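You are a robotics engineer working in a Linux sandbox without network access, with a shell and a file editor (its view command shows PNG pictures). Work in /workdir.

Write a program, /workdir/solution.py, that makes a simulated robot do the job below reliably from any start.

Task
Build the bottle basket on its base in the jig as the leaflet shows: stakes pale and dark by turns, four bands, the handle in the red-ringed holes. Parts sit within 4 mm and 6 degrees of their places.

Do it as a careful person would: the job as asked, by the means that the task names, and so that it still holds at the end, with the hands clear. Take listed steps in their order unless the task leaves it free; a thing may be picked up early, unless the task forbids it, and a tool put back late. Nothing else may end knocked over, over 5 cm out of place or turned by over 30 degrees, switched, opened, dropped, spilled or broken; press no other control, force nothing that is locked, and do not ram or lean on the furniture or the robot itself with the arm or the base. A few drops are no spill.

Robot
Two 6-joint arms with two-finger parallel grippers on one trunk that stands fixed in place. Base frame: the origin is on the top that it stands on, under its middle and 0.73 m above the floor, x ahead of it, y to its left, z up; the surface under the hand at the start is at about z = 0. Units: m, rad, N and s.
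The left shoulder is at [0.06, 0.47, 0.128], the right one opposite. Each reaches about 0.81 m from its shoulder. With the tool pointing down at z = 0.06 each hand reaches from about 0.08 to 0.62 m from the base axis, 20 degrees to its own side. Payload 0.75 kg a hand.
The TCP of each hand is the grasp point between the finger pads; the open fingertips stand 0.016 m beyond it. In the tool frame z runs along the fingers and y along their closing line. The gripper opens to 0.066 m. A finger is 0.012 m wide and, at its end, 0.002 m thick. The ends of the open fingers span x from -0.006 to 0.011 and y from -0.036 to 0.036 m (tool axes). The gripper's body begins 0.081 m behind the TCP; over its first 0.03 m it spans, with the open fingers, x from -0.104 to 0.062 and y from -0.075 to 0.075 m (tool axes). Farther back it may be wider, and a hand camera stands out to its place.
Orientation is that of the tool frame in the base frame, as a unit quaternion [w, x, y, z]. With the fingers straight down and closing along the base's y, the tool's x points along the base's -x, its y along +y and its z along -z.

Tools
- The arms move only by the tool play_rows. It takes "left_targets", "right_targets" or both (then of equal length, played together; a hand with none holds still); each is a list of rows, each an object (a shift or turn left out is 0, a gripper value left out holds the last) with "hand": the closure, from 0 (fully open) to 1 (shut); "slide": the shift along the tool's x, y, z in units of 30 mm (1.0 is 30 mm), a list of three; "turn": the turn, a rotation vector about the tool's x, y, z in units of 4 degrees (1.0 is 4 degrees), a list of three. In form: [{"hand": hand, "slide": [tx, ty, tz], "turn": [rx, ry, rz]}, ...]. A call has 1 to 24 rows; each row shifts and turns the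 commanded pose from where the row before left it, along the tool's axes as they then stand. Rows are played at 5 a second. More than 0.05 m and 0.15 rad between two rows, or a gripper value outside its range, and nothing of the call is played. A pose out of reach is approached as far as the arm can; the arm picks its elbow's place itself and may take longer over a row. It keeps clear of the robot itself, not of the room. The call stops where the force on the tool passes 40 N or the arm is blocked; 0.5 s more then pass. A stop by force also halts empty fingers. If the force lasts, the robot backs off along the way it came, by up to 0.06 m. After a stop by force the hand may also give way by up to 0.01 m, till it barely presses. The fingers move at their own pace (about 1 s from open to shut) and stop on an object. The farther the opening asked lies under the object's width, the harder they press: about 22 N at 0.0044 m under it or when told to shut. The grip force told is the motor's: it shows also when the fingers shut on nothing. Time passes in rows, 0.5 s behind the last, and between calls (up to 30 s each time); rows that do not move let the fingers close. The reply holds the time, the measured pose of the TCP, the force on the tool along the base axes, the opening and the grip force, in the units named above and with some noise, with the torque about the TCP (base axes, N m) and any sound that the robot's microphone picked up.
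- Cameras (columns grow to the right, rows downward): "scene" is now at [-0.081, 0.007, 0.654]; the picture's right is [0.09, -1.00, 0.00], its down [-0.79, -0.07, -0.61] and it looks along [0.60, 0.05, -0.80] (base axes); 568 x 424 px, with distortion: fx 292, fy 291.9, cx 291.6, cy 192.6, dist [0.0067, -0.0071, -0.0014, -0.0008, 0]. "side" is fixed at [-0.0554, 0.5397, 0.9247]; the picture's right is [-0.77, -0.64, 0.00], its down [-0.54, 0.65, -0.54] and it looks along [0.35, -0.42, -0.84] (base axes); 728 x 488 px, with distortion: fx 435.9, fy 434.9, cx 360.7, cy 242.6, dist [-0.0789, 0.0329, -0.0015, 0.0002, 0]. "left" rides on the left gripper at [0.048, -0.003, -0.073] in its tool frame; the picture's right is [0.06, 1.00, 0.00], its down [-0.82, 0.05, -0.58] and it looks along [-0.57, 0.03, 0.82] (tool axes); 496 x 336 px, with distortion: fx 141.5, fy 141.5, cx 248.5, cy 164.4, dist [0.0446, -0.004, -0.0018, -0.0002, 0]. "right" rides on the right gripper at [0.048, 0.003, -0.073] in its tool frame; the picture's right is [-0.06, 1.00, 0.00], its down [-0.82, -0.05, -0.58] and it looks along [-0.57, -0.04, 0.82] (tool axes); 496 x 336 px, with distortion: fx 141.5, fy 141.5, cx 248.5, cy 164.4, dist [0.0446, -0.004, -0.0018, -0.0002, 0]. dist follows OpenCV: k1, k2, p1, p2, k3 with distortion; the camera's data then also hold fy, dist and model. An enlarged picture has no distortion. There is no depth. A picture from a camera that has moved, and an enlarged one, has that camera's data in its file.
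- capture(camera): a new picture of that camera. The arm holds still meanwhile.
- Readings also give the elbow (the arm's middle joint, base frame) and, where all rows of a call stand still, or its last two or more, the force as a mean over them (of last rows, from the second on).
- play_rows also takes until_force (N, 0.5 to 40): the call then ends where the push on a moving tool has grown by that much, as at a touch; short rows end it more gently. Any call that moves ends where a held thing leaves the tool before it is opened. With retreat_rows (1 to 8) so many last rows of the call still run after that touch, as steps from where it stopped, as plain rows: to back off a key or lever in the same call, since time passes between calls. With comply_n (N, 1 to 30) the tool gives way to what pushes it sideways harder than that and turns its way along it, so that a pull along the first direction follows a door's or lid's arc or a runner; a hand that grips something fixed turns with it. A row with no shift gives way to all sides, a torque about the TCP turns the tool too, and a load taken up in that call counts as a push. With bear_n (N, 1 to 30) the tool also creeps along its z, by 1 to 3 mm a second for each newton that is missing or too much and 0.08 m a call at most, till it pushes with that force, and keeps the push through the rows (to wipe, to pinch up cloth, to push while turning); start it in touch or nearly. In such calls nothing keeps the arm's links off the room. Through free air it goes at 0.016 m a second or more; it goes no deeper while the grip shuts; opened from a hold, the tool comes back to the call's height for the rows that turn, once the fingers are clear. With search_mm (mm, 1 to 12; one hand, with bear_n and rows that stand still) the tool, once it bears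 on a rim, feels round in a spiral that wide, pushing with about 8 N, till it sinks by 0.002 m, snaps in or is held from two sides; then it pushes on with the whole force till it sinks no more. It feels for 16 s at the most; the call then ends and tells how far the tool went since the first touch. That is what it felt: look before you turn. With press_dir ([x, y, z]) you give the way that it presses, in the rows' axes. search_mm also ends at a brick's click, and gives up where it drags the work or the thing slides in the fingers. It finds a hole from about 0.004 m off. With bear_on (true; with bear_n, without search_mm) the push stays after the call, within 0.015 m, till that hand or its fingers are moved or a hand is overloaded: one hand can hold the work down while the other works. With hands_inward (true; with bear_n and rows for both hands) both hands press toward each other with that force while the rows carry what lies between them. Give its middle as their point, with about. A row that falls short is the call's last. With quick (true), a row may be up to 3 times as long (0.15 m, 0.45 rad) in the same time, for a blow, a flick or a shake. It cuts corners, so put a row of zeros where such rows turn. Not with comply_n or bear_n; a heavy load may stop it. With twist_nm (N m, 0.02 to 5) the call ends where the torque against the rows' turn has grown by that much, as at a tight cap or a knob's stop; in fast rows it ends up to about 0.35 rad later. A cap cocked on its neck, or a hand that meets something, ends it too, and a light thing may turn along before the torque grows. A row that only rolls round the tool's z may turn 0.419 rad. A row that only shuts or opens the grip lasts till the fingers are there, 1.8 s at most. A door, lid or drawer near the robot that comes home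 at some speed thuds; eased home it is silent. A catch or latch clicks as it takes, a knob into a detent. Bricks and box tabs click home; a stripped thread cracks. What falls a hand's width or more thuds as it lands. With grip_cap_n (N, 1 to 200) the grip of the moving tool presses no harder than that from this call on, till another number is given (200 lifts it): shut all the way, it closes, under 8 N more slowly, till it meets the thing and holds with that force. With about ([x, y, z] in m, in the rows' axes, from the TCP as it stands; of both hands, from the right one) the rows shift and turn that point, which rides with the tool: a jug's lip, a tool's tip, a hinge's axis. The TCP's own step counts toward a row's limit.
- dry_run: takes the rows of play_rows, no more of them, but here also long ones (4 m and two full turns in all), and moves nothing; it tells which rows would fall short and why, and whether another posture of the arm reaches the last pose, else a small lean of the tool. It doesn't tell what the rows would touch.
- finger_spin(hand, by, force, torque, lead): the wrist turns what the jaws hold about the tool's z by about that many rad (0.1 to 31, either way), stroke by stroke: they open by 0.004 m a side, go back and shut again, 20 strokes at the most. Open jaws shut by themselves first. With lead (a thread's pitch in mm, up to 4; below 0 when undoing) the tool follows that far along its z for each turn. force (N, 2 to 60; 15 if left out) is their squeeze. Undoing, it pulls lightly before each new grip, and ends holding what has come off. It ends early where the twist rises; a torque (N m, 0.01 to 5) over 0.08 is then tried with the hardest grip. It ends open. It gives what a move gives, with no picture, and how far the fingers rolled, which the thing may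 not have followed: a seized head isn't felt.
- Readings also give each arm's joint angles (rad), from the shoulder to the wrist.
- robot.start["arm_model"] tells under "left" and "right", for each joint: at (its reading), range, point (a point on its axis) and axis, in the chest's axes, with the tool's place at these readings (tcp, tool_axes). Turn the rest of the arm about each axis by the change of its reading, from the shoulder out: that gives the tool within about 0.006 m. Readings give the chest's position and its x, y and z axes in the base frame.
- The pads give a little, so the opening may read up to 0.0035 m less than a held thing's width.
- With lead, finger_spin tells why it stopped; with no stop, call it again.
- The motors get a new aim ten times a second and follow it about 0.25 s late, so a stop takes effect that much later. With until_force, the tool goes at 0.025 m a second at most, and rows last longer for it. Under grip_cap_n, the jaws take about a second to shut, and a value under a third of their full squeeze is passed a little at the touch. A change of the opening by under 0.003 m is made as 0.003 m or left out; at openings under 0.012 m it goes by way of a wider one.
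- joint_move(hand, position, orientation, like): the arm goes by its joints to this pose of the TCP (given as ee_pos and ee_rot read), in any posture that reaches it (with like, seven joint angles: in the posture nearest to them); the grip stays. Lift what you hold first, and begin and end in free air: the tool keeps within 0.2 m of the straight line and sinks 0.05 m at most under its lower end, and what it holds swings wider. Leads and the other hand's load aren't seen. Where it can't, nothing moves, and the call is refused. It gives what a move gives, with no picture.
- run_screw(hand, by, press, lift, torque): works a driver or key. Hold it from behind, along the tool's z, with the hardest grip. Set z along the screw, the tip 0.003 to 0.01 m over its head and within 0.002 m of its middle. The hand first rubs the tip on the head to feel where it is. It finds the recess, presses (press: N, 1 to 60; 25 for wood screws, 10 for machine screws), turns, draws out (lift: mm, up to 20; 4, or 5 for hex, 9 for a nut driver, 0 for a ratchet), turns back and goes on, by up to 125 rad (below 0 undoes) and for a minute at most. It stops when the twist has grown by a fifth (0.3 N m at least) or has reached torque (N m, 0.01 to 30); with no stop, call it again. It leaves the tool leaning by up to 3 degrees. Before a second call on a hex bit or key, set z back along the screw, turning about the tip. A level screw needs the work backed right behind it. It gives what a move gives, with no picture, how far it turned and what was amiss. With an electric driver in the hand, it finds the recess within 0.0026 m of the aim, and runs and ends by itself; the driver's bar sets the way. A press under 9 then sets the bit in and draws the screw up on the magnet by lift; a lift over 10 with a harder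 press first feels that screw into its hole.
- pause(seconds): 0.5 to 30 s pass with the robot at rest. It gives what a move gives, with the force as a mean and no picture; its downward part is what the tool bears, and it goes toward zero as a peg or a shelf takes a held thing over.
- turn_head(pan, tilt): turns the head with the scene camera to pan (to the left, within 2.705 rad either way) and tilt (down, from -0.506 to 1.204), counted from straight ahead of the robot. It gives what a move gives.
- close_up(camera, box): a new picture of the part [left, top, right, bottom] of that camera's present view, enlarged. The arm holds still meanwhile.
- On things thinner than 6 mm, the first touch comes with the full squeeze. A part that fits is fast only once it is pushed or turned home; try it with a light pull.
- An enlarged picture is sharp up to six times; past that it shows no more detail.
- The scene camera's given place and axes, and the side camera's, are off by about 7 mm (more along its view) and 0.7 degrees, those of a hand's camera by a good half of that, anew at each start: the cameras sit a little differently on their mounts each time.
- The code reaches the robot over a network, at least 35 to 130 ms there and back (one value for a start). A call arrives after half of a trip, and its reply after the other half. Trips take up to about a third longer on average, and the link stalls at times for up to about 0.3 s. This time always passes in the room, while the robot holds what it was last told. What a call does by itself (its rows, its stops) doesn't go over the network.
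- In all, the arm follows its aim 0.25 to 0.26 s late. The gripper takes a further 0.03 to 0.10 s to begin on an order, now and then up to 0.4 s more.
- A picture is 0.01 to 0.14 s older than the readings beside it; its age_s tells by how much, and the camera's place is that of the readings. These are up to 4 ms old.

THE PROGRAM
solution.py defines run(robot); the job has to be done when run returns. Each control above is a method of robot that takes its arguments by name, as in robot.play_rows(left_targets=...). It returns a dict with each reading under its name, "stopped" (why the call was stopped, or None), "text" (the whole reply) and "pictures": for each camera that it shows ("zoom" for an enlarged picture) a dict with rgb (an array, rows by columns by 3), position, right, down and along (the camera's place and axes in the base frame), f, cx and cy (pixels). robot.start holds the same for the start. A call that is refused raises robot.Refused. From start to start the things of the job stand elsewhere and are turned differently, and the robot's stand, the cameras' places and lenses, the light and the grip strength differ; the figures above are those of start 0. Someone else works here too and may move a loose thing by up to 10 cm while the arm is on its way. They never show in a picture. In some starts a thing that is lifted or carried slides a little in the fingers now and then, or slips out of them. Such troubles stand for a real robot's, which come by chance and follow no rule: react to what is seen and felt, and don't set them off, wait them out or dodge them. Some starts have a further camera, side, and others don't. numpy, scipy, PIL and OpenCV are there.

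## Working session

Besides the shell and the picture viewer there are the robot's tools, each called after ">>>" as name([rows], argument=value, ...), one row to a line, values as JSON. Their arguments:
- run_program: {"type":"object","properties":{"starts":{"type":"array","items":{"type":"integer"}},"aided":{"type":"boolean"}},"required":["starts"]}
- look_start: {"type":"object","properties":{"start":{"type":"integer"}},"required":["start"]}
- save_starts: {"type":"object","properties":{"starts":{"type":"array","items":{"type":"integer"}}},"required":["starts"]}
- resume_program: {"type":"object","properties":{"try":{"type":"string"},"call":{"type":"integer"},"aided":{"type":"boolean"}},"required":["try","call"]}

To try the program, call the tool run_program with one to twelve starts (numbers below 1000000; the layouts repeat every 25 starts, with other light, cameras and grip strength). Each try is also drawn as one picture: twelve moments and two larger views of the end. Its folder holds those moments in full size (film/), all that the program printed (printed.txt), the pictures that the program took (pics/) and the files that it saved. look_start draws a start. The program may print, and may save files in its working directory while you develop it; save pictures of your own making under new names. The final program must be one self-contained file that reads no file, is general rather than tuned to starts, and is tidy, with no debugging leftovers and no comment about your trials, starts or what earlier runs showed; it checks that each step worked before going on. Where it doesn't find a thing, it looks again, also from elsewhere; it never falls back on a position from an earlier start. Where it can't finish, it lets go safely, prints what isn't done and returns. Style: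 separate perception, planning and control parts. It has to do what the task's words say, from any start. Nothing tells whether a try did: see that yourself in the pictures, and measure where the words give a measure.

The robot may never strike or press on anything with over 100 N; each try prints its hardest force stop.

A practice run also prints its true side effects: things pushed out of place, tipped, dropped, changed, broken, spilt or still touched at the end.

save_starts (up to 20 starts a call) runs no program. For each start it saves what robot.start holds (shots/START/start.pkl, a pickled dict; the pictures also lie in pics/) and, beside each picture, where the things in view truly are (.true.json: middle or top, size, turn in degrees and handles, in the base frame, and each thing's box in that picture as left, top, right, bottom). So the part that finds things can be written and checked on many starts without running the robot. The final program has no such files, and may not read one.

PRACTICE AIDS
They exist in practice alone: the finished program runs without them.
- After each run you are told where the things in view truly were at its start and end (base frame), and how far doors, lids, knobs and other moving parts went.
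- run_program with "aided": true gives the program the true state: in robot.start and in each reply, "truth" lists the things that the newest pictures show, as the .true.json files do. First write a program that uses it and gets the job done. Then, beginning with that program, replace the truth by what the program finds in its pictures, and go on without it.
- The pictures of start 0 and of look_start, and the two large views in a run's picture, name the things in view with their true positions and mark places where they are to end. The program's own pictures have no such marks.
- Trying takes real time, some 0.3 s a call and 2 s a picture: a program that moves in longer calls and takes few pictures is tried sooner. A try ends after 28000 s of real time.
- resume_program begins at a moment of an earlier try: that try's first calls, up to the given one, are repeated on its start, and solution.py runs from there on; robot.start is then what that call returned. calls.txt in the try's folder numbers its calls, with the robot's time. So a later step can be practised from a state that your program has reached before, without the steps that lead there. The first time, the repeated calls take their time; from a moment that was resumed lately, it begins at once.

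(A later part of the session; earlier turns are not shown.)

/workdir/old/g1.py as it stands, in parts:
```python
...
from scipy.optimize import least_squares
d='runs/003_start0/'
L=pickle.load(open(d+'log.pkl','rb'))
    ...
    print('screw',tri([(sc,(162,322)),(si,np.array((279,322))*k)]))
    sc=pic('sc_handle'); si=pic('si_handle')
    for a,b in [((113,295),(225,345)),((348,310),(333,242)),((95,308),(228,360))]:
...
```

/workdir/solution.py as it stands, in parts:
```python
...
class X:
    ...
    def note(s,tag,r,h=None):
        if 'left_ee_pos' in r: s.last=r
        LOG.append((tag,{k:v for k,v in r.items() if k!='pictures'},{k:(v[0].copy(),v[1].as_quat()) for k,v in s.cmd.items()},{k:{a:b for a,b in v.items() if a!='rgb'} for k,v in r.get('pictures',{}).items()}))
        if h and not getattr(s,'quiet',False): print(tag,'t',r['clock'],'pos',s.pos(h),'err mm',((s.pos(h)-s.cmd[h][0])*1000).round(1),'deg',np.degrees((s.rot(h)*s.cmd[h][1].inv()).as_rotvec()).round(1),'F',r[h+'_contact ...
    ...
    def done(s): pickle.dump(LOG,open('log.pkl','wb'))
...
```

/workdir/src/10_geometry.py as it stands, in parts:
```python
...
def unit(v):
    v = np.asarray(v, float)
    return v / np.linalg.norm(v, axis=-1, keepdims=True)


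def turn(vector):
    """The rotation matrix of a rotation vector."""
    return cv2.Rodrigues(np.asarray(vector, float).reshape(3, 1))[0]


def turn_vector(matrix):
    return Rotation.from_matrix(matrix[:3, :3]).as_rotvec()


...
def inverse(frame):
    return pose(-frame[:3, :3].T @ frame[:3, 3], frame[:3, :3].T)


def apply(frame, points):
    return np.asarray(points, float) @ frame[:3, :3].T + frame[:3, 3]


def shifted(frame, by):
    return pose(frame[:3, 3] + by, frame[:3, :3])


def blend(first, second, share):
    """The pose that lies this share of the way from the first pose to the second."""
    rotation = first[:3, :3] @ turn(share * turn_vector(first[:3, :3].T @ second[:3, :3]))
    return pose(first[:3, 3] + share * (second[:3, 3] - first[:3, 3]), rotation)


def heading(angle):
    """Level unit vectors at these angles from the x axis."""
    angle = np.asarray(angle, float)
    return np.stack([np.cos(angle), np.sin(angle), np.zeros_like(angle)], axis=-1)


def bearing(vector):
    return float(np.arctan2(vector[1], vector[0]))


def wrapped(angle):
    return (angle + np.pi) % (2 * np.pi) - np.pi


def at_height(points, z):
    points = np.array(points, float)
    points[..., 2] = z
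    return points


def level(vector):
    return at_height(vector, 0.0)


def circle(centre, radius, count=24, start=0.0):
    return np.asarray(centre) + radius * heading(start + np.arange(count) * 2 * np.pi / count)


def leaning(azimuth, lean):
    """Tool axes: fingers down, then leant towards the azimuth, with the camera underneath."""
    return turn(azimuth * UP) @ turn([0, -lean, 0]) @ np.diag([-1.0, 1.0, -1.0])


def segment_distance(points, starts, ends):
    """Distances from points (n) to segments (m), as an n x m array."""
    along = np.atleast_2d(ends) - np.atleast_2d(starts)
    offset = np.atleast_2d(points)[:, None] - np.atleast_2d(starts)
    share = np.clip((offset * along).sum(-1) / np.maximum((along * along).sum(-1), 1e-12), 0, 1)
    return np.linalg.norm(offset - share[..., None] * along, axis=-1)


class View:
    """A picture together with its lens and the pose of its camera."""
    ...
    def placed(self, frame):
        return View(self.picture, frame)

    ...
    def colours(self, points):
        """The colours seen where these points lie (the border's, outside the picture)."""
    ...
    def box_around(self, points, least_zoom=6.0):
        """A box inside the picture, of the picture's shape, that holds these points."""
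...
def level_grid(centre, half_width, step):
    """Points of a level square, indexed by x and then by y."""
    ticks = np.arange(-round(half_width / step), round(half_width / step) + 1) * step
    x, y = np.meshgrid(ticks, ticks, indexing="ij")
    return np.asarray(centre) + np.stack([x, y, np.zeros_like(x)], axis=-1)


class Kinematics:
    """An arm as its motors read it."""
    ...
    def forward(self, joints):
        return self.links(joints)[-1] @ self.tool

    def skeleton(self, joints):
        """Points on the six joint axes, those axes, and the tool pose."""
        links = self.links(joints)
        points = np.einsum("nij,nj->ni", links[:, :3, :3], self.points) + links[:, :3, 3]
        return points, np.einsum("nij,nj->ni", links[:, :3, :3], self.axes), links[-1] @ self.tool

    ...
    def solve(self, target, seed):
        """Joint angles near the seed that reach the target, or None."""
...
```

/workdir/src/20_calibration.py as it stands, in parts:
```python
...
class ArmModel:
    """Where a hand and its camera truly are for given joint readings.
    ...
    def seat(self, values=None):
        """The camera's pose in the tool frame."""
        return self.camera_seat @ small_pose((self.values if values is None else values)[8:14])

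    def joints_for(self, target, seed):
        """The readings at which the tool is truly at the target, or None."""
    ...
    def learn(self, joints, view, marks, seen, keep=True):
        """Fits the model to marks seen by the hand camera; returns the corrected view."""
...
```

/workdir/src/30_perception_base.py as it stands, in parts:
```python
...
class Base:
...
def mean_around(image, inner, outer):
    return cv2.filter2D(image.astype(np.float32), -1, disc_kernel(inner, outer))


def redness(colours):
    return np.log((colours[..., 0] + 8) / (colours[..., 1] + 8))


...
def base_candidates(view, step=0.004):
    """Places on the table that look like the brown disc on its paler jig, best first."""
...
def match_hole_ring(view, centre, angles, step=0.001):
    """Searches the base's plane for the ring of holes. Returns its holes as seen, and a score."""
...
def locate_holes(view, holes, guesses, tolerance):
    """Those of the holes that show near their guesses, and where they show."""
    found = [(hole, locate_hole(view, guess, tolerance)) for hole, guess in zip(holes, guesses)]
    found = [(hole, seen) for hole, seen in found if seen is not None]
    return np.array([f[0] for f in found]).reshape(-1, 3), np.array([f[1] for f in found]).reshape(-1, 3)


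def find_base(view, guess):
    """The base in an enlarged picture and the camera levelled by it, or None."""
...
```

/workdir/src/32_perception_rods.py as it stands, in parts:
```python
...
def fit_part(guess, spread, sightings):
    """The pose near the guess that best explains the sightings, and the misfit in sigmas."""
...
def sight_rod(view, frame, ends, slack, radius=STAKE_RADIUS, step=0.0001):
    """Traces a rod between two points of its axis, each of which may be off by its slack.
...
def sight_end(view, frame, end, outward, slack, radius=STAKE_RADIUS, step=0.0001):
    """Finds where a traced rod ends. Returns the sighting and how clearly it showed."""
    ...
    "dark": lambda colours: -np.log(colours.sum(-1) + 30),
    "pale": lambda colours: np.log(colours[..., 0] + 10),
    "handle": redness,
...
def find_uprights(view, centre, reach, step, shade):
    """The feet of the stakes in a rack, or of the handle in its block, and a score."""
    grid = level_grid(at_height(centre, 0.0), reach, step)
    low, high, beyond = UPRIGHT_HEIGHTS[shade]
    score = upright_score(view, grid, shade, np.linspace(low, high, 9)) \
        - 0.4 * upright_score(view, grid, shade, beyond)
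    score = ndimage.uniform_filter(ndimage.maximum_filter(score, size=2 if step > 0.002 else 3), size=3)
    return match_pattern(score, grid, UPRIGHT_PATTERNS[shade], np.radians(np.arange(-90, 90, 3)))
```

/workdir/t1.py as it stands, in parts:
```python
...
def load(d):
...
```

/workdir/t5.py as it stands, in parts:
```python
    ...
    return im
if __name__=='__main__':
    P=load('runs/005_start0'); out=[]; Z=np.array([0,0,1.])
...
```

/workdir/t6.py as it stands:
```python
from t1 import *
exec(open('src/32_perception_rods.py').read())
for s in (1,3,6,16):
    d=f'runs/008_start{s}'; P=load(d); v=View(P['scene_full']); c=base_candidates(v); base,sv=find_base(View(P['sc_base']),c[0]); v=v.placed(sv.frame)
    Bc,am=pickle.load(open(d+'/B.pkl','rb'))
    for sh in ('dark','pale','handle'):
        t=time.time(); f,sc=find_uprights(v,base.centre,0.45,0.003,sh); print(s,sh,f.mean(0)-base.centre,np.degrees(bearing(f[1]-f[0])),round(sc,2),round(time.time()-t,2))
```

View /workdir/v/a.png

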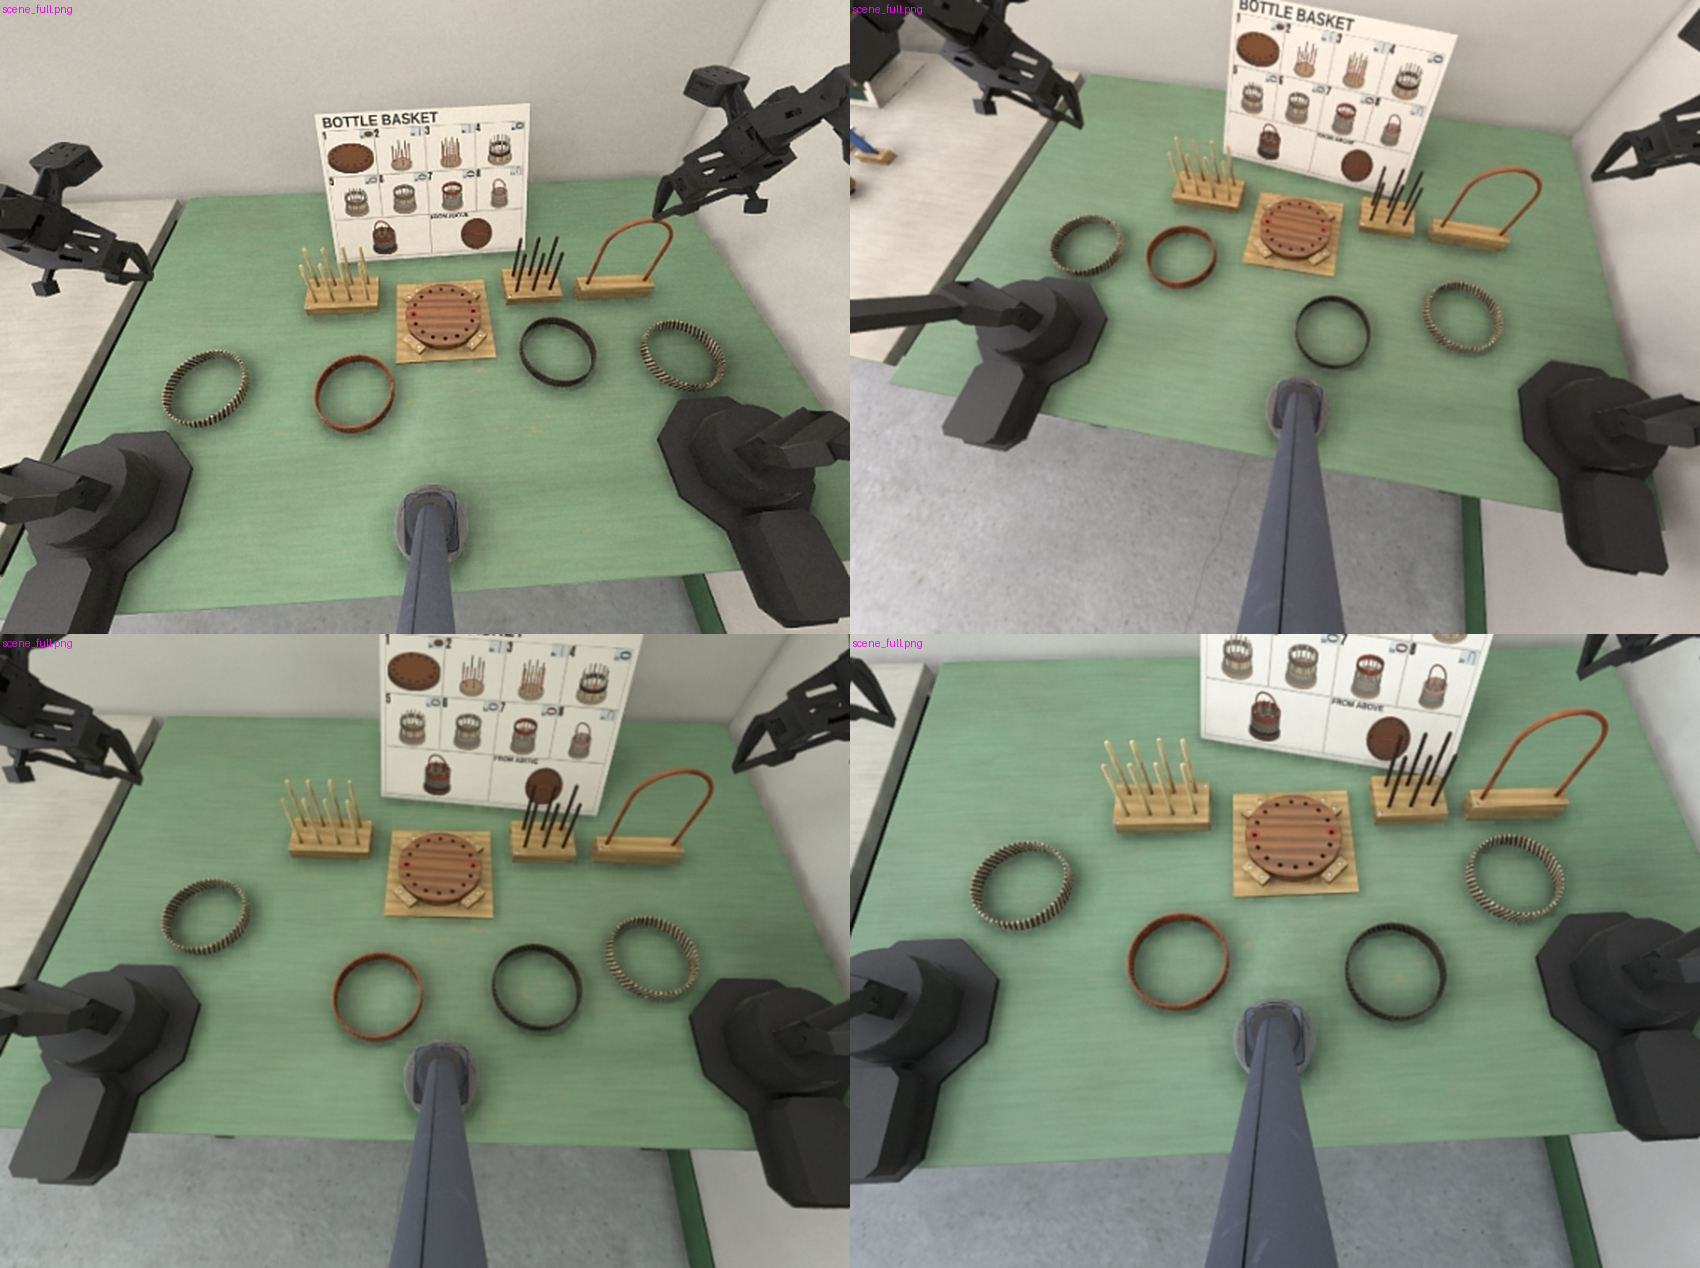

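```bash
cd /workdir && python3 - <<'E'
s=open('/workdir/src/32_perception_rods.py').read()
s=s.replace('''lambda colours: np.log(colours[..., 0] + 10),''','''lambda colours: 2 * np.log((colours[..., 0] + 30) / (colours[..., 2] + 30)),''')
s=s.replace('''    score = ndimage.uniform_filter(ndimage.maximum''','''    on_wood = redness(view.colours(at_height(grid, RACK_TOP))) > np.median(redness(view.colours(grid))) + 0.2
    score += 0.3 * mean_around(on_wood, 0, 0.012 / step)
    score = ndimage.uniform_filter(ndimage.maximum''')
open('/workdir/src/32_perception_rods.py','w').write(s)
E
python3 t6.py
cat > src/40_planning.py <<'E'


# ======================================================================================
# Planning
# ======================================================================================

FINGER_END = 0.016              # beyond the TCP
FULL_OPENING = 0.066
WRIST_REACH = 0.58              # from the shoulder
ELBOW_ROOM = 0.025              # how far an elbow may stand out sideways beyond its shoulder


def box_surface(low, high, spacing):
    ticks = [np.linspace(a, b, int(np.ceil((b - a) / spacing)) + 1) for a, b in zip(low, high)]
    points = np.stack(np.meshgrid(*ticks, indexing="ij"), axis=-1).reshape(-1, 3)
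    return points[(np.isclose(points, low) | np.isclose(points, high)).any(1)]


def finger_surface():
    """Points on the finger that lies towards +y, with the gripper shut."""
    rings = []
    for back in np.arange(0, 0.081, 0.004):
        half_width = 0.007 + 0.32 * min(back, 0.07)
        z = FINGER_END - back
        rings.append(box_surface((-half_width, 0.04 * back, z),
                                 (half_width, min(0.002 + 0.38 * back, 0.023), z + 1e-4), 0.005)[::2])
    return np.vstack(rings)


FINGER = finger_surface()
GRIPPER_BODY = np.vstack([
    box_surface((-0.036, -0.078, -0.112), (0.032, 0.078, -0.072), 0.01),        # rail
    box_surface((-0.036, -0.032, -0.210), (0.032, 0.032, -0.112), 0.012),       # motor
    box_surface((0.020, -0.011, -0.092), (0.064, 0.011, -0.070), 0.008),        # camera
    box_surface((-0.125, -0.030, -0.150), (-0.036, 0.030, -0.095), 0.015)])     # bracket


def gripper_surface(opening):
    finger = FINGER + (0, opening / 2, 0)
    return np.vstack([finger, finger * (1, -1, 1), GRIPPER_BODY])


def stake_axis(frame):
    """The two ends of a stake, whose frame lies in its top."""
    return apply(frame, [(0, 0, 0), (0, 0, -STAKE_LENGTH)])


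def clearance(points, rods):
    """The gap between points and rods, which are given by their two ends."""
    if len(rods) == 0:
        return 1.0
    rods = np.asarray(rods)
    return float(segment_distance(points, rods[:, 0], rods[:, 1]).min()) - STAKE_RADIUS


def sight_gap(eye, target, rods):
    """How far beside an upright target the other rods appear, at the target's distance."""
    if len(rods) == 0:
        return 1.0
    ahead = level(target - eye)
    others = level(np.asarray(rods).mean(1) - eye)
    depth = others @ unit(ahead) / np.linalg.norm(ahead)
    beside = np.abs(others @ np.cross(UP, unit(ahead)))
    gaps = (beside - STAKE_RADIUS) / np.maximum(depth, 1e-3) - STAKE_RADIUS
    return float(np.where((depth > 0.15) & (depth < 1.7), gaps, 1.0).min())


class Reach:
    """The postures that an arm may use."""

    def __init__(self, model):
        self.model = model
        self.kinematics = model.kinematics
        self.shoulder = model.kinematics.shoulder

    def facing(self, point):
        return bearing(point - self.shoulder)

    def allows(self, joints):
        points, _, _ = self.kinematics.skeleton(joints)
        low, high = self.kinematics.limits.T
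        outward = (points[2, 1] - self.shoulder[1]) * np.sign(self.shoulder[1])
        return bool((joints > low + 0.1).all() and (joints < high - 0.1).all() and joints[4] > 0.25
                    and abs(joints[3]) < 1.5 and outward < ELBOW_ROOM
                    and np.linalg.norm(points[4] - self.shoulder) < WRIST_REACH)

    def posture(self, target):
        """The joint angles, with the elbow up and the wrist bent down, for a tool pose, or None."""
        wrist = apply(target, (0, 0, -0.2))
        if np.linalg.norm(wrist - self.shoulder) > WRIST_REACH + 0.02:
            return None
        seed = np.array([0.0, 0.1, 1.4, 0.0, 1.2, 0.0])
        tool = self.kinematics.forward(seed)
        seed[0] = wrapped(self.facing(wrist) - self.facing(tool[:3, 3])) * self.kinematics.axes[0, 2]
        tool = self.kinematics.forward(seed)
        across = tool[:3, :3].T @ target[:3, 1]
        seed[5] = np.arctan2(-across[0], across[1])
        joints = self.model.joints_for(target, seed)
        return joints if joints is not None and self.allows(joints) else None
E
cat > src/50_control.py <<'E'


# ======================================================================================
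# Control
# ======================================================================================

class Trouble(Exception):
    """A step of the job could not be done."""


class Link:
    """The robot and its newest readings."""

    def __init__(self, robot):
        self.robot = robot
        self.readings = robot.start

    def call(self, tool, **arguments):
        reply = getattr(self.robot, tool)(**arguments)
        if "left_ee_pos" in reply:
            self.readings = reply
        return reply

    def capture(self, camera):
        return View(self.call("capture", camera=camera)["pictures"][camera])

    def close_up(self, camera, box):
        return View(self.call("close_up", camera=camera, box=box)["pictures"]["zoom"])


class Arm:
    """Moves one arm to true poses, making up for its joints' friction and sag."""

    LAG = np.array([0.002, 0.009, 0.005, 0.002, 0.002, 0.005])      # behind the aim, after a move

    def __init__(self, link, side):
        self.link, self.side = link, side
        start = link.readings
        chest = pose(start["chest position"], np.array(start["chest axes"]).T)
        self.kinematics = Kinematics(start["arm_model"][side], chest)
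        self.lens = View(start["pictures"][side])
        self.model = ArmModel(self.kinematics, inverse(self.read_pose()) @ self.lens.given)
        self.reach = Reach(self.model)
        self.joints = self.read_joints()
        self.aim = self.joints.copy()
        self.sag = np.array([0.0, 0.004, 0.0, 0.0, 0.003, 0.0])
        self.trend = np.zeros(6)

    def reading(self, name):
        return self.link.readings[f"{self.side}_{name}"]

    def read_pose(self):
        w, x, y, z = self.reading("ee_rot")
        return pose(self.reading("ee_pos"), Rotation.from_quat([x, y, z, w]).as_matrix())

    def read_joints(self):
        """The joint readings, sharpened by the finer reading of the tool's position."""
        joints = np.array(self.reading("joint angles"))[Kinematics.JOINTS]
        jacobian, tool = self.kinematics.jacobian(joints)
        read = self.read_pose()
        error = np.r_[read[:3, 3] - tool[:3, 3], turn_vector(read[:3, :3] @ tool[:3, :3].T)]
        weight = np.r_[[7.0] * 3, [0.7] * 3]
        rows = weight[:, None] * jacobian
        return joints + np.linalg.solve(rows.T @ rows + np.eye(6), rows.T @ (weight * error))

    @property
    def pose(self):
        return self.model.tool(self.joints)

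    @property
    def opening(self):
        return self.reading("opening")

    def play(self, aims, **options):
        """Plays rows through these joint aims. Returns why the robot stopped, if it did."""
        frames = [self.kinematics.forward(aim) for aim in [self.aim, *aims]]
        rows = []
        for before, after in zip(frames, frames[1:]):
            step = inverse(before) @ after
            pieces = int(max(np.linalg.norm(step[:3, 3]) / 0.048, np.linalg.norm(turn_vector(step)) / 0.145)) + 1
            for piece in range(pieces):
                step = inverse(blend(before, after, piece / pieces)) @ blend(before, after, (piece + 1) / pieces)
                rows.append({"slide": (step[:3, 3] / 0.03).tolist(),
                             "turn": (np.degrees(turn_vector(step)) / 4).tolist()})
        for first in range(0, len(rows), 24):
            reply = self.link.call("play_rows", **{f"{self.side}_targets": rows[first:first + 24]}, **options)
            self.joints = self.read_joints()
            if reply["stopped"]:
                self.aim = self.joints.copy()
                return reply["stopped"]
            if "out of reach" in reply["text"]:
                self.aim_here()
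                return "out of reach"
        self.aim = np.array(aims[-1])
        return None

    def aim_here(self):
        """Sets the commanded pose to the present one."""
        self.aim = self.joints.copy()
        self.link.call("joint_move", hand=self.side, position=self.reading("ee_pos"),
                       orientation=self.reading("ee_rot"), like=self.reading("joint angles"))
        self.joints = self.read_joints()

    def drive(self, postures, learning=0.25):
        """Goes through these postures in free air and learns from where the joints come to rest."""
        aims, before = [], self.joints
        for posture in postures:
            self.trend = np.clip(self.trend + (posture - before) / (0.7 * self.LAG + 0.002), -1, 1)
            aims.append(posture - self.sag + self.trend * self.LAG)
            before = posture
        stopped = self.play(aims)
        if stopped:
            raise Trouble(f"the {self.side} arm was stopped: {stopped}")
        self.sag = np.clip(self.sag + learning * (self.joints - postures[-1]), -0.03, 0.03)

    def swing(self, target, step=0.035):
        """Goes to a pose by the shortest way of the joints."""
        goal = self.reach.posture(target)
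        if goal is None:
            raise Trouble(f"a place is beyond the {self.side} arm's reach")
        count = self.steps_to(target, step)
        self.drive([self.joints + (goal - self.joints) * (k + 1) / count for k in range(count)])

    def move(self, target, step=0.02):
        """Goes to a pose in a straight line."""
        self.drive(self.line_to(target, step))

    def steps_to(self, target, step):
        change = inverse(self.pose) @ target
        return int(max(np.linalg.norm(change[:3, 3]), np.linalg.norm(turn_vector(change)) / 4) / step) + 1

    def line_to(self, target, step):
        start, count, postures = self.pose, self.steps_to(target, step), [self.joints]
        for k in range(count):
            postures.append(self.model.joints_for(blend(start, target, (k + 1) / count), postures[-1]))
            if postures[-1] is None:
                raise Trouble(f"a way leaves the {self.side} arm's reach")
        return postures[1:]

    def line_up(self, target, point, height, tolerance, tries=30):
        """Hovers so that lowering the shoulder alone takes a point of the tool to its target place.

        The joints stick and slip, so the aim is corrected until they happen to rest well.
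        """
        place = apply(target, point)
        goal = self.model.joints_for(target, self.joints)
        if goal is None:
            raise Trouble(f"a place is beyond the {self.side} arm's reach")
        fall = self.kinematics.jacobian(goal, place)[0][:3, 1]
        goal[1] += height / fall[2]
        for attempt in range(tries):
            error = apply(self.pose, point) - place
            aside = np.linalg.norm(error - fall * error[2] / fall[2])
            if aside < tolerance * (1 + attempt / tries) and abs(error[2] - height) < 0.003:
                return True
            near = np.linalg.norm(error - height * UP) < 0.008
            self.drive([goal] if near else self.line_to(self.model.tool(goal), 0.01), 0.5 if near else 0.25)
        return False

    def lower(self, point, z, step=0.004, overrun=0.004):
        """Lowers the shoulder alone, while the other joints stick, till a point is down at z."""
        fall = self.kinematics.jacobian(self.joints, apply(self.pose, point))[0][2, 1]
        depth = apply(self.pose, point)[2] - z
        self.trend[1] = -np.sign(fall)
        end = self.joints[1] - depth / fall - self.sag[1] + self.trend[1] * self.LAG[1]
        for extra in np.arange(0, overrun + 1e-6, 0.002):
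            change = (end - extra / fall - self.aim[1]) * np.eye(6)[1]
            count = int(abs(change[1] * fall) / step) + 1
            if self.play([self.aim + change * (k + 1) / count for k in range(count)]):
                break
            if apply(self.pose, point)[2] < z + 0.0015:
                break
        return apply(self.pose, point)[2]

    def grip(self, opening, **options):
        rows = [{"hand": float(np.clip(1 - opening / FULL_OPENING, 0, 1))}]
        self.link.call("play_rows", **{f"{self.side}_targets": rows}, **options)
        self.joints = self.read_joints()

    def look(self, points):
        """An enlarged picture of these points from the hand's camera, at its true pose."""
        box = self.lens.placed(self.pose @ self.model.seat()).box_around(points)
        view = self.link.close_up(self.side, box)
        joints = self.kinematics.solve(view.given @ inverse(self.model.camera_seat), self.joints)
        self.joints = self.joints if joints is None else joints
        return view.placed(self.pose @ self.model.seat())


class Head:
    """The head camera, with the correction of its mounting error."""

    def __init__(self, link):
        self.link = link
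        self.correction = np.eye(4)
        self.lens = View(link.readings["pictures"]["scene"])

    def corrected(self, view):
        return view.placed(view.given @ self.correction)

    def survey(self):
        self.lens = self.link.capture("scene")
        return self.corrected(self.lens)

    def look(self, points):
        return self.corrected(self.link.close_up("scene", self.corrected(self.lens).box_around(points)))

    def face(self, point):
        ahead = point - self.lens.eye
        tilt = np.arctan2(-ahead[2], np.linalg.norm(ahead[:2]))
        self.link.call("turn_head", pan=bearing(ahead), tilt=float(np.clip(tilt, 0.0, 1.2)))
        return self.survey()
E
cat > dev_rec.py <<'E'


# ---- development only ----
import pickle as _pickle, traceback as _tb
np.set_printoptions(precision=4, suppress=True, linewidth=160)
class _Recorder:
    def __init__(s, robot):
        s._r = robot; s.start = robot.start; s.Refused = robot.Refused; s.log = []
    def __getattr__(s, name):
        def call(**k):
            try: r = getattr(s._r, name)(**k)
            except s.Refused as e:
                s.log.append((name, k, {'refused': str(e)})); raise
            c = dict(r); c['pictures'] = {n: {a: b for a, b in p.items() if a != 'rgb'} for n, p in r.get('pictures', {}).items()}
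            s.log.append((name, k, c)); return r
        return call
_run = run
_REC = [None]
def run(robot):
    if hasattr(robot, 'replaying'):
        _REC[0] = robot; return _run(robot)
    rec = _REC[0] = _Recorder(robot)
    try: _run(rec)
    finally: _pickle.dump((robot.start, rec.log), open('rec.pkl', 'wb'))
def mm(v): return '[' + ' '.join('%.1f' % (a * 1e3) for a in np.ravel(v)) + ']'
def ncall(): return len(_REC[0].log)
def truth_near(link, name, near):
    t = [t for t in link.readings.get('truth', []) if name in t['name']]
    if not t: return None
    t = min(t, key=lambda t: np.linalg.norm(np.array(t['centre']) - near)); return t['centre'], t['tilt'], t['foot_top_z']
E
cat > replay.py <<'E'
import pickle,glob,cv2,sys,numpy as np
class Refused(Exception): pass
class Done(BaseException): pass
class Replay:
    replaying=True; Refused=Refused
    def __init__(s,d,upto=None):
        s.start,s.all=pickle.load(open(d+'/rec.pkl','rb')); s.log=[]; s.upto=upto or len(s.all)
        s.files=[f for f in sorted(glob.glob(d+'/pics/*.png'),key=lambda f:(int(f.split('/')[-1].split('_')[0]),f)) if not f.split('/')[-1].startswith('000')]
        s.index={}; k=0
        for i,(n,a,r) in enumerate(s.all):
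            for c in sorted(r.get('pictures',{})): s.index[i,c]=s.files[k] if k<len(s.files) else None; k+=1
    def reply(s,i):
        n,a,r=s.all[i]; r=dict(r); r['pictures']={c:dict(p,rgb=cv2.imread(s.index[i,c])[:,:,::-1].copy()) for c,p in r.get('pictures',{}).items()}; return r
    def __getattr__(s,name):
        def call(**k):
            i=len(s.log)
            if i>=s.upto: raise Done()
            if s.all[i][0]!=name: print('DIVERGED at',i,name,s.all[i][0]); raise Done()
            s.log.append(s.all[i])
            if 'refused' in s.all[i][2]: raise Refused(s.all[i][2]['refused'])
            return s.reply(i)
        return call
def load_program(path):
    g={'__name__':'sol'}; import types; m=types.ModuleType('sol'); sys.modules['sol']=m; exec(compile(open(path).read(),path,'exec'),m.__dict__); return m
def replay(d,path=None,hook=None,upto=None):
    m=load_program(path or d+'/solution.py'); r=Replay(d,upto)
    if hook: hook(m,r)
    try: m.run(r)
    except Done: pass
    return m,r
if __name__=='__main__': replay(sys.argv[1],sys.argv[2] if len(sys.argv)>2 else None)
E
echo 'cat src/[1-5]*.py $1 dev_rec.py > solution.py' > d.sh
```

```text
1 dark [ 0.066 -0.183 -0.026] 90.0 1.23 0.74
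1 pale [ 0.066 -0.165 -0.026] 90.0 0.88 0.71
1 handle [ 0.048 -0.348 -0.026] 90.0 1.21 0.46
3 dark [ 0.066 -0.183 -0.026] 90.0 1.08 0.54
3 pale [ 0.072  0.204 -0.026] 90.0 0.76 0.55
3 handle [ 0.048 -0.348 -0.026] 86.99999999999999 1.16 0.36
6 dark [ 0.066 -0.183 -0.026] 90.0 1.2 0.6
6 pale [ 0.072  0.204 -0.026] 90.0 0.87 0.62
6 handle [ 0.048 -0.348 -0.026] 90.0 1.19 0.4
16 dark [ 0.066 -0.183 -0.026] 90.0 1.22 0.66
16 pale [ 0.072  0.204 -0.026] 90.0 0.86 0.57
16 handle [ 0.045 -0.345 -0.026] 90.0 1.21 0.3
```

```bash
cd /workdir && python3 - <<'E'
s=open('/workdir/src/32_perception_rods.py').read()
s=s.replace('''lambda colours: 2 * np.log((colours[..., 0] + 30) / (colours[..., 2] + 30)),''','''lambda colours: 3 * np.log(colours[..., 0] + 30) - 2 * np.log(colours[..., 2] + 30),''')
open('/workdir/src/32_perception_rods.py','w').write(s)
E
python3 t6.py | grep pale
cat > j1.py <<'E'


TOP, TIP = np.zeros(3), np.array([0, 0, -STAKE_LENGTH])
SWIVELS = np.radians([0, 8, -8, 16, -16, 24, -24, 32, -32, 40, -40])
CALIBRATION_VIEWS = [(0, 35, 5, 0.0, 0.31), (30, 30, 5, 0.3, 0.29), (-30, 30, 5, -0.3, 0.29), (0, 15, 15, 0.0, 0.27),
                     (45, 20, 10, -0.3, 0.25), (-45, 20, 10, 0.3, 0.25), (0, 45, -2, 0.0, 0.24), (20, 40, 0, -0.4, 0.24), (-20, 40, 0, 0.4, 0.24)]

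def stake_hold(lean):
    axes = leaning(0, lean)
    return pose(-0.010 * UP - 0.006 * axes[:, 2], axes)

class Job:
    def __init__(self, robot):
        self.link = Link(robot)
        self.arms = {side: Arm(self.link, side) for side in ("left", "right")}
        self.head = Head(self.link)
        self.stakes = {}

    def park(self, arm):
        azimuth = -0.17 * np.sign(arm.reach.shoulder[1])
        arm.swing(pose(at_height(arm.reach.shoulder + 0.35 * heading(azimuth), 0.31), leaning(azimuth, 0.4)))

    def survey(self):
        view = self.head.survey()
        for guess in base_candidates(view):
            found = find_base(self.head.look(Base(guess, 0).outline + 0 * UP), guess)
            if found: break
        self.base, placed = found
        self.head.correction = inverse(placed.given) @ placed.frame
        view = self.head.corrected(view)
        self.feet = {}
        for shade in ("dark", "pale", "handle"):
            feet, score = find_uprights(view, self.base.centre, 0.45, 0.003, shade)
            near = self.head.look(np.vstack([circle(feet.mean(0) + z * UP, 0.08) for z in (0, 0.15)]))
            feet, score2 = find_uprights(near, feet.mean(0), 0.085, 0.001, shade)
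            self.feet[shade] = list(feet); print(shade, mm(feet.mean(0) - self.base.centre), round(score, 2), round(score2, 2))

    def rods(self):
        rods = [[at_height(f, 0.132), f] for shade in ("dark", "pale") for f in self.feet[shade]]
        rods += [stake_axis(f) for f in self.stakes.values()]
        a, b = self.feet["handle"]
        arch = [(a + b) / 2 + (a - b) / 2 * np.cos(t) + (0.15 + 0.058 * np.sin(t)) * UP for t in np.linspace(0, np.pi, 7)]
        line = [a, *arch, b]
        return rods + [list(p) for p in zip(line, line[1:])]

    def sight_holes(self, arm, view, wide=False):
        free = [k for k in range(HOLE_COUNT) if k not in self.stakes]
        holes = self.base.holes
        if wide:
            ring, score = match_hole_ring(view, self.base.centre, self.base.angle + np.radians(np.arange(-10, 11, 2.5)))
            marks, seen = locate_holes(view, holes, ring, 0.005)
            view = arm.model.learn(arm.joints, view, marks, seen, keep=False)
        marks, seen = locate_holes(view, holes[free], holes[free], 0.004)
        if len(marks) == 0: print('no holes'); return view
        print('(%d %.1f)' % (len(marks), 1e3 * np.linalg.norm((seen - marks).mean(0))), end=' ')
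        return arm.model.learn(arm.joints, view, marks, seen)

    def calibrate(self, arm):
        facing = arm.reach.facing(self.base.centre); n = 0
        for swivel, lean, ahead, aside, height in CALIBRATION_VIEWS:
            for more in range(0, 25, 5):
                axes = leaning(facing + np.radians(swivel), np.radians(lean + more))
                ray = axes @ (-np.tan(np.radians(ahead - more / 2)), aside, 1.0)
                eye = self.base.centre + ray * (height - BASE_TOP) / ray[2]
                target = pose(eye - axes @ arm.model.camera_seat[:3, 3], axes)
                if arm.reach.posture(target) is not None and clearance(apply(target, gripper_surface(0.066)), self.rods()) > 0.03 and target[2, 3] > 0.175:
                    arm.swing(target)
                    self.sight_holes(arm, arm.look(self.base.outline), wide=n < 3); n += 1
                    break
        print(arm.side, n, mm(arm.model.values))

    def stance(self, arm, top, hold, opening, rods, lifts):
        best = (-1, None)
        for swivel in SWIVELS:
            frame = pose(top, turn((arm.reach.facing(top) + swivel) * UP))
            tool = frame @ hold
            if any(arm.reach.posture(shifted(tool, z * UP)) is None for z in lifts): continue
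            gap = clearance(apply(tool, gripper_surface(opening)), rods)
            sight = sight_gap(apply(tool, arm.model.seat()[:3, 3]), top, rods)
            score = 2 * min(gap, 0.006) + min(sight, 0.008) - 0.002 * abs(swivel)
            if score > best[0]: best = (score, frame, gap, sight, swivel)
        return best

    def over(self, arm, frame, held, z):
        frame = shifted(frame, (z - apply(frame, TIP)[2]) * UP)
        for extra in np.radians(np.arange(0, 41, 5)):
            tool = frame @ pose(TIP) @ pose(rotation=turn([0, -extra, 0])) @ pose(-TIP) @ inverse(held)
            if arm.reach.posture(tool) is not None: return tool
        raise Trouble('no way over')

    def measure_racked(self, arm, frame):
        view = arm.look(apply(frame, [(0, 0.015, 0.02), (0, -0.015, 0.02), (0, 0, -0.09)]))
        spread = np.array([0.004, 0.004, 0.001, 0.015, 0.015, 0.001])
        s, c = sight_rod(view, frame, np.array([(0, 0, -0.006), (0, 0, -0.08)]), (0.008, 0.008))
        f, _ = fit_part(frame, spread, s)
        s2, c2 = sight_end(view, f, TOP, UP, 0.006)
        f, misfit = fit_part(frame, spread, s + s2)
        print('racked', mm((inverse(frame) @ f)[:3, 3]), '%.2f %.2f %.1f' % (c, c2, misfit), end=' ')
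        return pose(f[:3, 3], frame[:3, :3])

    def measure_held(self, arm, held, base=True):
        frame = arm.pose @ held
        view = arm.look(np.vstack([apply(frame, [(0, 0, 0.012), (-0.02, 0, -0.14), (0.02, 0, -0.126)])]))
        if base: view = self.sight_holes(arm, view)
        frame = arm.pose @ held
        spread = np.array([0.002, 0.001, 0.004, 0.02, 0.05, 0.001])
        s, c = sight_rod(view, frame, np.array([(0, 0, -0.03), (0, 0, -0.12)]), (0.003, 0.006))
        f, _ = fit_part(frame, spread, s)
        s1, c1 = sight_end(view, f, TOP, UP, 0.007)
        f, _ = fit_part(frame, spread, s + s1)
        s2, c2 = sight_end(view, f, TIP, -UP, 0.007) if base else ([], 0)
        f, misfit = fit_part(frame, spread, s + s1 + s2)
        print('held', mm(apply(inverse(frame) @ f, [TOP, TIP]) - [TOP, TIP]), '%.2f %.2f %.2f %.1f' % (c, c1, c2, misfit), end=' ')
        return inverse(arm.pose) @ f

    def set_stake(self, arm, shade, index, miss=np.zeros(3)):
        hole = self.base.holes[index]
        foot = min(self.feet[shade], key=lambda f: np.linalg.norm(f - arm.reach.shoulder))
        self.feet[shade] = [f for f in self.feet[shade] if f is not foot]
        rods = self.rods()
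        for lean in np.radians([25, 30, 35, 40, 45]):
            hold = stake_hold(lean)
            pick = self.stance(arm, at_height(foot, 0.132), hold, 0.020, rods, (0, 0.04))
            place = self.stance(arm, at_height(hole, 0.144), hold, 0.014, rods, (0, 0.035))
            if pick[0] > 0.012 and place[0] > 0.012: break
        print('\n', ncall(), shade, index, 'lean %d' % np.degrees(lean), mm(pick[2:]), mm(place[2:]), end=' ')
        frame = pick[1]
        arm.swing(shifted(frame @ hold, 0.065 * UP))
        arm.grip(0.020)
        arm.move(shifted(frame @ hold, 0.036 * UP))
        frame = self.measure_racked(arm, frame)
        n = ncall(); ok = arm.line_up(frame @ hold, np.zeros(3), 0.028, 0.0012); print('lu', ncall() - n, ok, end=' ')
        arm.lower(np.zeros(3), (frame @ hold)[2, 3], step=0.007)
        print('at', mm((inverse(frame) @ arm.pose)[:3, 3] - hold[:3, 3]), end=' ')
        arm.grip(0.0); print('op', arm.opening, end=' ')
        held = inverse(arm.pose) @ frame; held[1, 3] = 0
        arm.move(shifted(arm.pose, 0.03 * UP), 0.008)
        arm.move(self.over(arm, frame, held, 0.15))
        frame = place[1]
        middle = pose(self.base.centre, frame[:3, :3])
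        arm.swing(self.over(arm, middle, held, 0.155))
        arm.move(self.over(arm, middle, held, 0.06))
        arm.move(self.over(arm, frame, held, 0.048))
        print('\n    ', end='')
        held = self.measure_held(arm, held)
        self.head.look(apply(arm.pose @ held, [TIP - 0.02 * UP, TOP]))
        print(truth_near(self.link, shade, hole), mm(apply(arm.pose @ held, TIP / 2)), end=' ')
        tip = apply(held, TIP)
        target = pose(at_height(hole + miss, BASE_TOP) - TIP, frame[:3, :3]) @ inverse(held)
        n = ncall(); ok = arm.line_up(target, tip, 0.007, 0.0008); print('\n     lu', ncall() - n, ok, mm(apply(arm.pose, tip) - hole), end=' ')
        n = ncall(); z = arm.lower(tip, BASE_TOP - 0.009); print('low', ncall() - n, mm(apply(arm.pose, tip) - hole), arm.reading('contact_force'), end=' ')
        self.head.look(apply(arm.pose @ held, [TIP - 0.02 * UP, TOP])); print(truth_near(self.link, shade, hole), end=' ')
        self.measure_held(arm, held, False)
        arm.grip(0.014)
        arm.move(shifted(arm.pose, 0.035 * UP), 0.01)
        self.stakes[index] = pose(at_height(hole, 0.138))
        self.head.look(apply(self.stakes[index], [TIP - 0.02 * UP, TOP])); print(truth_near(self.link, shade, hole), end=' ')

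def run(robot):
    job = Job(robot)
    for arm in job.arms.values(): job.park(arm)
    job.survey(); print(job.base)
    for side, shade, holes in (("right", "dark", (2, 4, 6, 10, 12, 14)), ("left", "pale", range(1, 16, 2)))[:1]:
        arm = job.arms[side]
        job.calibrate(arm)
        for index in sorted(holes, key=lambda k: -np.linalg.norm(job.base.holes[k] - arm.reach.shoulder))[:3]:
            job.set_stake(arm, shade, index)
        job.park(arm)
E
sh d.sh j1.py
```

```text
1 pale [ 0.072  0.204 -0.026] 90.0 0.78 0.7
3 pale [ 0.075  0.207 -0.026] 90.0 0.75 0.58
6 pale [ 0.072  0.204 -0.026] 90.0 0.92 0.54
16 pale [ 0.072  0.204 -0.026] 90.0 0.9 0.54
```

>>> run_program(starts=[0], aided=true)

```text
start 0: the program crashed; ended at 28 s after 25 calls; force stops 0; side effects: none; picture: runs/011_start0/film.png
truly, at the start (base frame, m): pale stake middle [0.4, 0.311, 0.069], turned -90.0 degrees; pale stake middle [0.44, 0.311, 0.069], turned -90.0 degrees; pale stake middle [0.4, 0.277, 0.069], turned -90.0 degrees; pale stake middle [0.44, 0.277, 0.069], turned -90.0 degrees; pale stake middle [0.4, 0.243, 0.069], turned -90.0 degrees; pale stake middle [0.441, 0.242, 0.069], turned -90.0 degrees; pale stake middle [0.399, 0.208, 0.069], turned -90.0 degrees; pale stake middle [0.44, 0.209, 0.069], turned -90.0 degrees; dark stake middle [0.4, -0.091, 0.069], turned -90.0 degrees; dark stake middle [0.44, -0.091, 0.069], turned -90.0 degrees; dark stake middle [0.4, -0.125, 0.069], turned -90.0 degrees; dark stake middle [0.44, -0.125, 0.069], turned -90.0 degrees; dark stake middle [0.4, -0.159, 0.069], turned -90.0 degrees; dark stake middle [0.44, -0.159, 0.069], turned -90.0 degrees; black woven band middle [0.164, -0.105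, 0.012], turned -83.0 degrees; striped woven band middle [0.273, 0.474, 0.012], turned 179.0 degrees
truly, at the end (base frame, m): pale stake middle [0.4, 0.311, 0.069], turned -90.0 degrees; pale stake middle [0.44, 0.311, 0.069], turned -90.0 degrees; pale stake middle [0.4, 0.277, 0.069], turned -90.0 degrees; pale stake middle [0.44, 0.277, 0.069], turned -90.0 degrees; pale stake middle [0.4, 0.243, 0.069], turned -90.0 degrees; pale stake middle [0.441, 0.242, 0.069], turned -90.0 degrees; pale stake middle [0.399, 0.208, 0.069], turned -90.0 degrees; pale stake middle [0.44, 0.209, 0.069], turned -90.0 degrees; dark stake middle [0.4, -0.091, 0.069], turned -90.0 degrees; dark stake middle [0.44, -0.091, 0.069], turned -90.0 degrees; dark stake middle [0.4, -0.125, 0.069], turned -90.0 degrees; dark stake middle [0.44, -0.125, 0.069], turned -90.0 degrees; dark stake middle [0.4, -0.159, 0.069], turned -90.0 degrees; dark stake middle [0.44, -0.159, 0.069], turned -90.0 degrees; black woven band middle [0.164, -0.105, 0.012], turned -83.0 degrees; striped woven band middle [0.273, 0.474, 0.012], turned 179.0 degrees
dark [63.0 -185.0 -26.0] 1.19 1.3
pale [71.0 203.0 -26.0] 0.87 0.78
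handle [42.0 -349.0 -26.0] 1.21 1.29
Base(centre=array([0.356, 0.061, 0.026]), angle=1.5707963267948966)
(16 0.0) (16 0.0) (16 0.0) (16 0.9) (16 0.8) (16 0.5) (16 0.8) (16 0.2) (16 0.5) right 9 [0.3 4.4 -4.7 0.6 13.7 -3.2 -5.6 -2.1 0.4 0.1 -1.7 0.4 -2.1 -1.8 2.5 0.4 0.9 -3.5 -1.8 0.2]
Traceback (most recent call last):
  File "solution.py", line 1099, in run
    _REC[0] = robot; return _run(robot)
                            ~~~~^^^^^^^
  File "solution.py", line 1077, in run
    job.set_stake(arm, shade, index)
    ~~~~~~~~~~~~~^^^^^^^^^^^^^^^^^^^
  File "solution.py", line 1036, in set_stake
    print('\n', ncall(), shade, index, 'lean %d' % np.degrees(lean), mm(pick[2:]), mm(place[2:]), end=' ')
                ~~~~~^^
  File "solution.py", line 1104, in ncall
    def ncall(): return len(_REC[0].log)
                        ~~~^^^^^^^^^^^^^
TypeError: object of type 'function' has no len()
```

```bash
cd /workdir && sed -i "s/if hasattr(robot, 'replaying'):/if getattr(robot, 'replaying', 0) is True:/" dev_rec.py && sh d.sh j1.py
```

```text
(no output)
```

>>> run_program(starts=[0], aided=true)

```text
start 0: the program ran to its end; ended at 124 s after 119 calls; force stops 0; side effects: none; picture: runs/012_start0/film.png
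truly, at the start (base frame, m): pale stake middle [0.4, 0.311, 0.069], turned -90.0 degrees; pale stake middle [0.44, 0.311, 0.069], turned -90.0 degrees; pale stake middle [0.4, 0.277, 0.069], turned -90.0 degrees; pale stake middle [0.44, 0.277, 0.069], turned -90.0 degrees; pale stake middle [0.4, 0.243, 0.069], turned -90.0 degrees; pale stake middle [0.441, 0.242, 0.069], turned -90.0 degrees; pale stake middle [0.399, 0.208, 0.069], turned -90.0 degrees; pale stake middle [0.44, 0.209, 0.069], turned -90.0 degrees; dark stake middle [0.4, -0.091, 0.069], turned -90.0 degrees; dark stake middle [0.44, -0.091, 0.069], turned -90.0 degrees; dark stake middle [0.4, -0.125, 0.069], turned -90.0 degrees; dark stake middle [0.44, -0.125, 0.069], turned -90.0 degrees; dark stake middle [0.4, -0.159, 0.069], turned -90.0 degrees; dark stake middle [0.44, -0.159, 0.069], turned -90.0 degrees; black woven band middle [0.164, -0.105, 0.012], turned -83.0 degrees; striped woven band middle [0.273, 0.474, 0.012], turned 179.0 degrees
truly, at the end (base frame, m): pale stake middle [0.4, 0.311, 0.069], turned -90.0 degrees; pale stake middle [0.44, 0.311, 0.069], turned -90.0 degrees; pale stake middle [0.4, 0.277, 0.069], turned -90.0 degrees; pale stake middle [0.44, 0.277, 0.069], turned -90.0 degrees; pale stake middle [0.4, 0.243, 0.069], turned -90.0 degrees; pale stake middle [0.441, 0.242, 0.069], turned -90.0 degrees; pale stake middle [0.399, 0.208, 0.069], turned -90.0 degrees; pale stake middle [0.44, 0.209, 0.069], turned -90.0 degrees; dark stake middle [0.4, -0.091, 0.069], turned -90.0 degrees; dark stake middle [0.44, -0.091, 0.069], turned -90.0 degrees; dark stake middle [0.413, 0.06, 0.073], turned -106.0 degrees; dark stake middle [0.44, -0.125, 0.069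], turned -90.0 degrees; dark stake middle [0.357, 0.051, 0.029], turned -39.0 degrees; dark stake middle [0.314, 0.101, 0.073], turned -67.0 degrees; black woven band middle [0.164, -0.105, 0.012], turned -83.0 degrees; striped woven band middle [0.273, 0.474, 0.012], turned 179.0 degrees
dark [63.0 -185.0 -26.0] 1.19 1.3
pale [71.0 203.0 -26.0] 0.87 0.78
handle [42.0 -349.0 -26.0] 1.21 1.29
Base(centre=array([0.356, 0.061, 0.026]), angle=1.5707963267948966)
(16 0.0) (16 0.0) (16 0.0) (16 0.6) (16 0.3) (16 0.2) (16 0.4) (16 0.6) (16 0.3) right 9 [-0.2 2.1 -1.8 0.7 14.6 -3.8 -0.9 -3.0 0.4 -0.1 -2.0 0.1 -1.7 -1.5 2.9 1.7 0.5 -2.7 -2.6 -0.0]

 25 dark 14 lean 45 [8.2 0.8 -418.9] [85.7 1000.0 0.0] racked [0.9 0.9 0.1] 0.74 0.71 0.3 lu 1 True at [-0.7 -0.9 0.2] op 0.0058 
    no holes
held [0.1 -1.0 -0.1 2.9 0.0 -0.1] 0.71 0.58 0.62 1.2 ([0.394, 0.101, 0.107], 1, [0.044, 0.17]) [395.3 103.2 107.4] 
     lu 7 True [1.3 0.6 6.2] low 3 [2.8 2.3 0.5] [-3.7, -6.6, 1.8] ([0.398, 0.101, 0.089], 1, [0.026, 0.152]) held [-0.0 -0.2 -0.5 -0.1 -0.3 -0.5] 0.73 0.56 0.00 0.2 ([0.357, 0.051, 0.029], 90, [0.025, 0.034]) 
 54 dark 12 lean 29 [16.7 4.5 418.9] [25.1 23.0 0.0] racked [1.6 -1.7 0.1] 0.75 0.63 0.6 lu 6 True at [0.8 -1.2 1.0] op 0.0058 
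    (5 0.1) held [-0.1 -1.0 0.8 0.1 -0.4 0.8] 0.73 0.62 0.59 1.1 ([0.357, 0.051, 0.029], 90, [0.025, 0.034]) [415.1 58.4 113.2] 
     lu 8 True [0.6 0.2 7.8] low 3 [-1.2 -2.9 -8.9] [-3.1, -6.1, -1.9] ([0.413, 0.059, 0.078], 0, [0.015, 0.141]) held [-0.1 -0.3 -0.3 0.2 0.6 -0.3] 0.68 0.54 0.00 0.5 ([0.413, 0.06, 0.073], 0, [0.01, 0.136]) 
 91 dark 2 lean 29 [7.6 16.3 0.0] [61.5 45.7 0.0] racked [-0.3 -1.0 -0.0] 0.75 0.74 0.3 lu 2 True at [-1.1 1.1 1.3] op 0.0056 
    (6 0.2) held [0.1 -1.0 0.7 2.3 -1.3 0.7] 0.69 0.60 0.64 1.1 ([0.357, 0.051, 0.029], 90, [0.025, 0.034]) [316.1 101.3 111.9] 
     lu 4 True [-0.2 1.4 7.3] low 1 [-0.9 -2.1 -9.0] [-1.8, -2.2, 0.1] ([0.313, 0.1, 0.079], 1, [0.016, 0.142]) held [-0.0 -0.1 -0.2 -0.0 -0.1 -0.2] 0.68 0.63 0.00 0.1 ([0.314, 0.101, 0.073], 0, [0.01, 0.136])
```

```bash
cd /workdir && cat > t7.py <<'E'
from t1 import *
P=load('runs/003_start0'); base,sv=find_base(View(P['sc_base']),np.array([0.355,0.06,0.026])); print(base)
v=View(P['sc_black'],sv.frame); g=level_grid([0.165,-0.104,0.024],0.085,0.0002); im=(255*(v.colours(g)/255)**0.6).astype(np.uint8)[::-1,::-1].copy()
for r in (0.066,0.062): cv2.circle(im,(425,425),int(r/0.0002),(255,0,255),1)
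v=View(P['sc_handle'],sv.frame); y,z=np.meshgrid(np.arange(-0.205,-0.375,-0.00025),np.arange(0.2325,0.02,-0.00025)); g=np.stack([0*y+0.401,y,z],-1); im2=v.colours(g).astype(np.uint8)[:850].copy()
for k in range(3,24): r=int((0.2325-k*0.01)/0.00025); cv2.line(im2,(0,r),(680,r),(255,255,255)); cv2.putText(im2,str(k*10),(0,r),0,0.4,(0,0,255))
for k in range(21,38): r=int((k*0.01-0.205)/0.00025); cv2.line(im2,(r,0),(r,850),(255,255,255))
cv2.imwrite('v/a.png',np.hstack([im[:850],im2])[...,::-1])
E
python3 t7.py
```

```text
Base(centre=array([0.356, 0.061, 0.026]), angle=1.5707963267948966)
```

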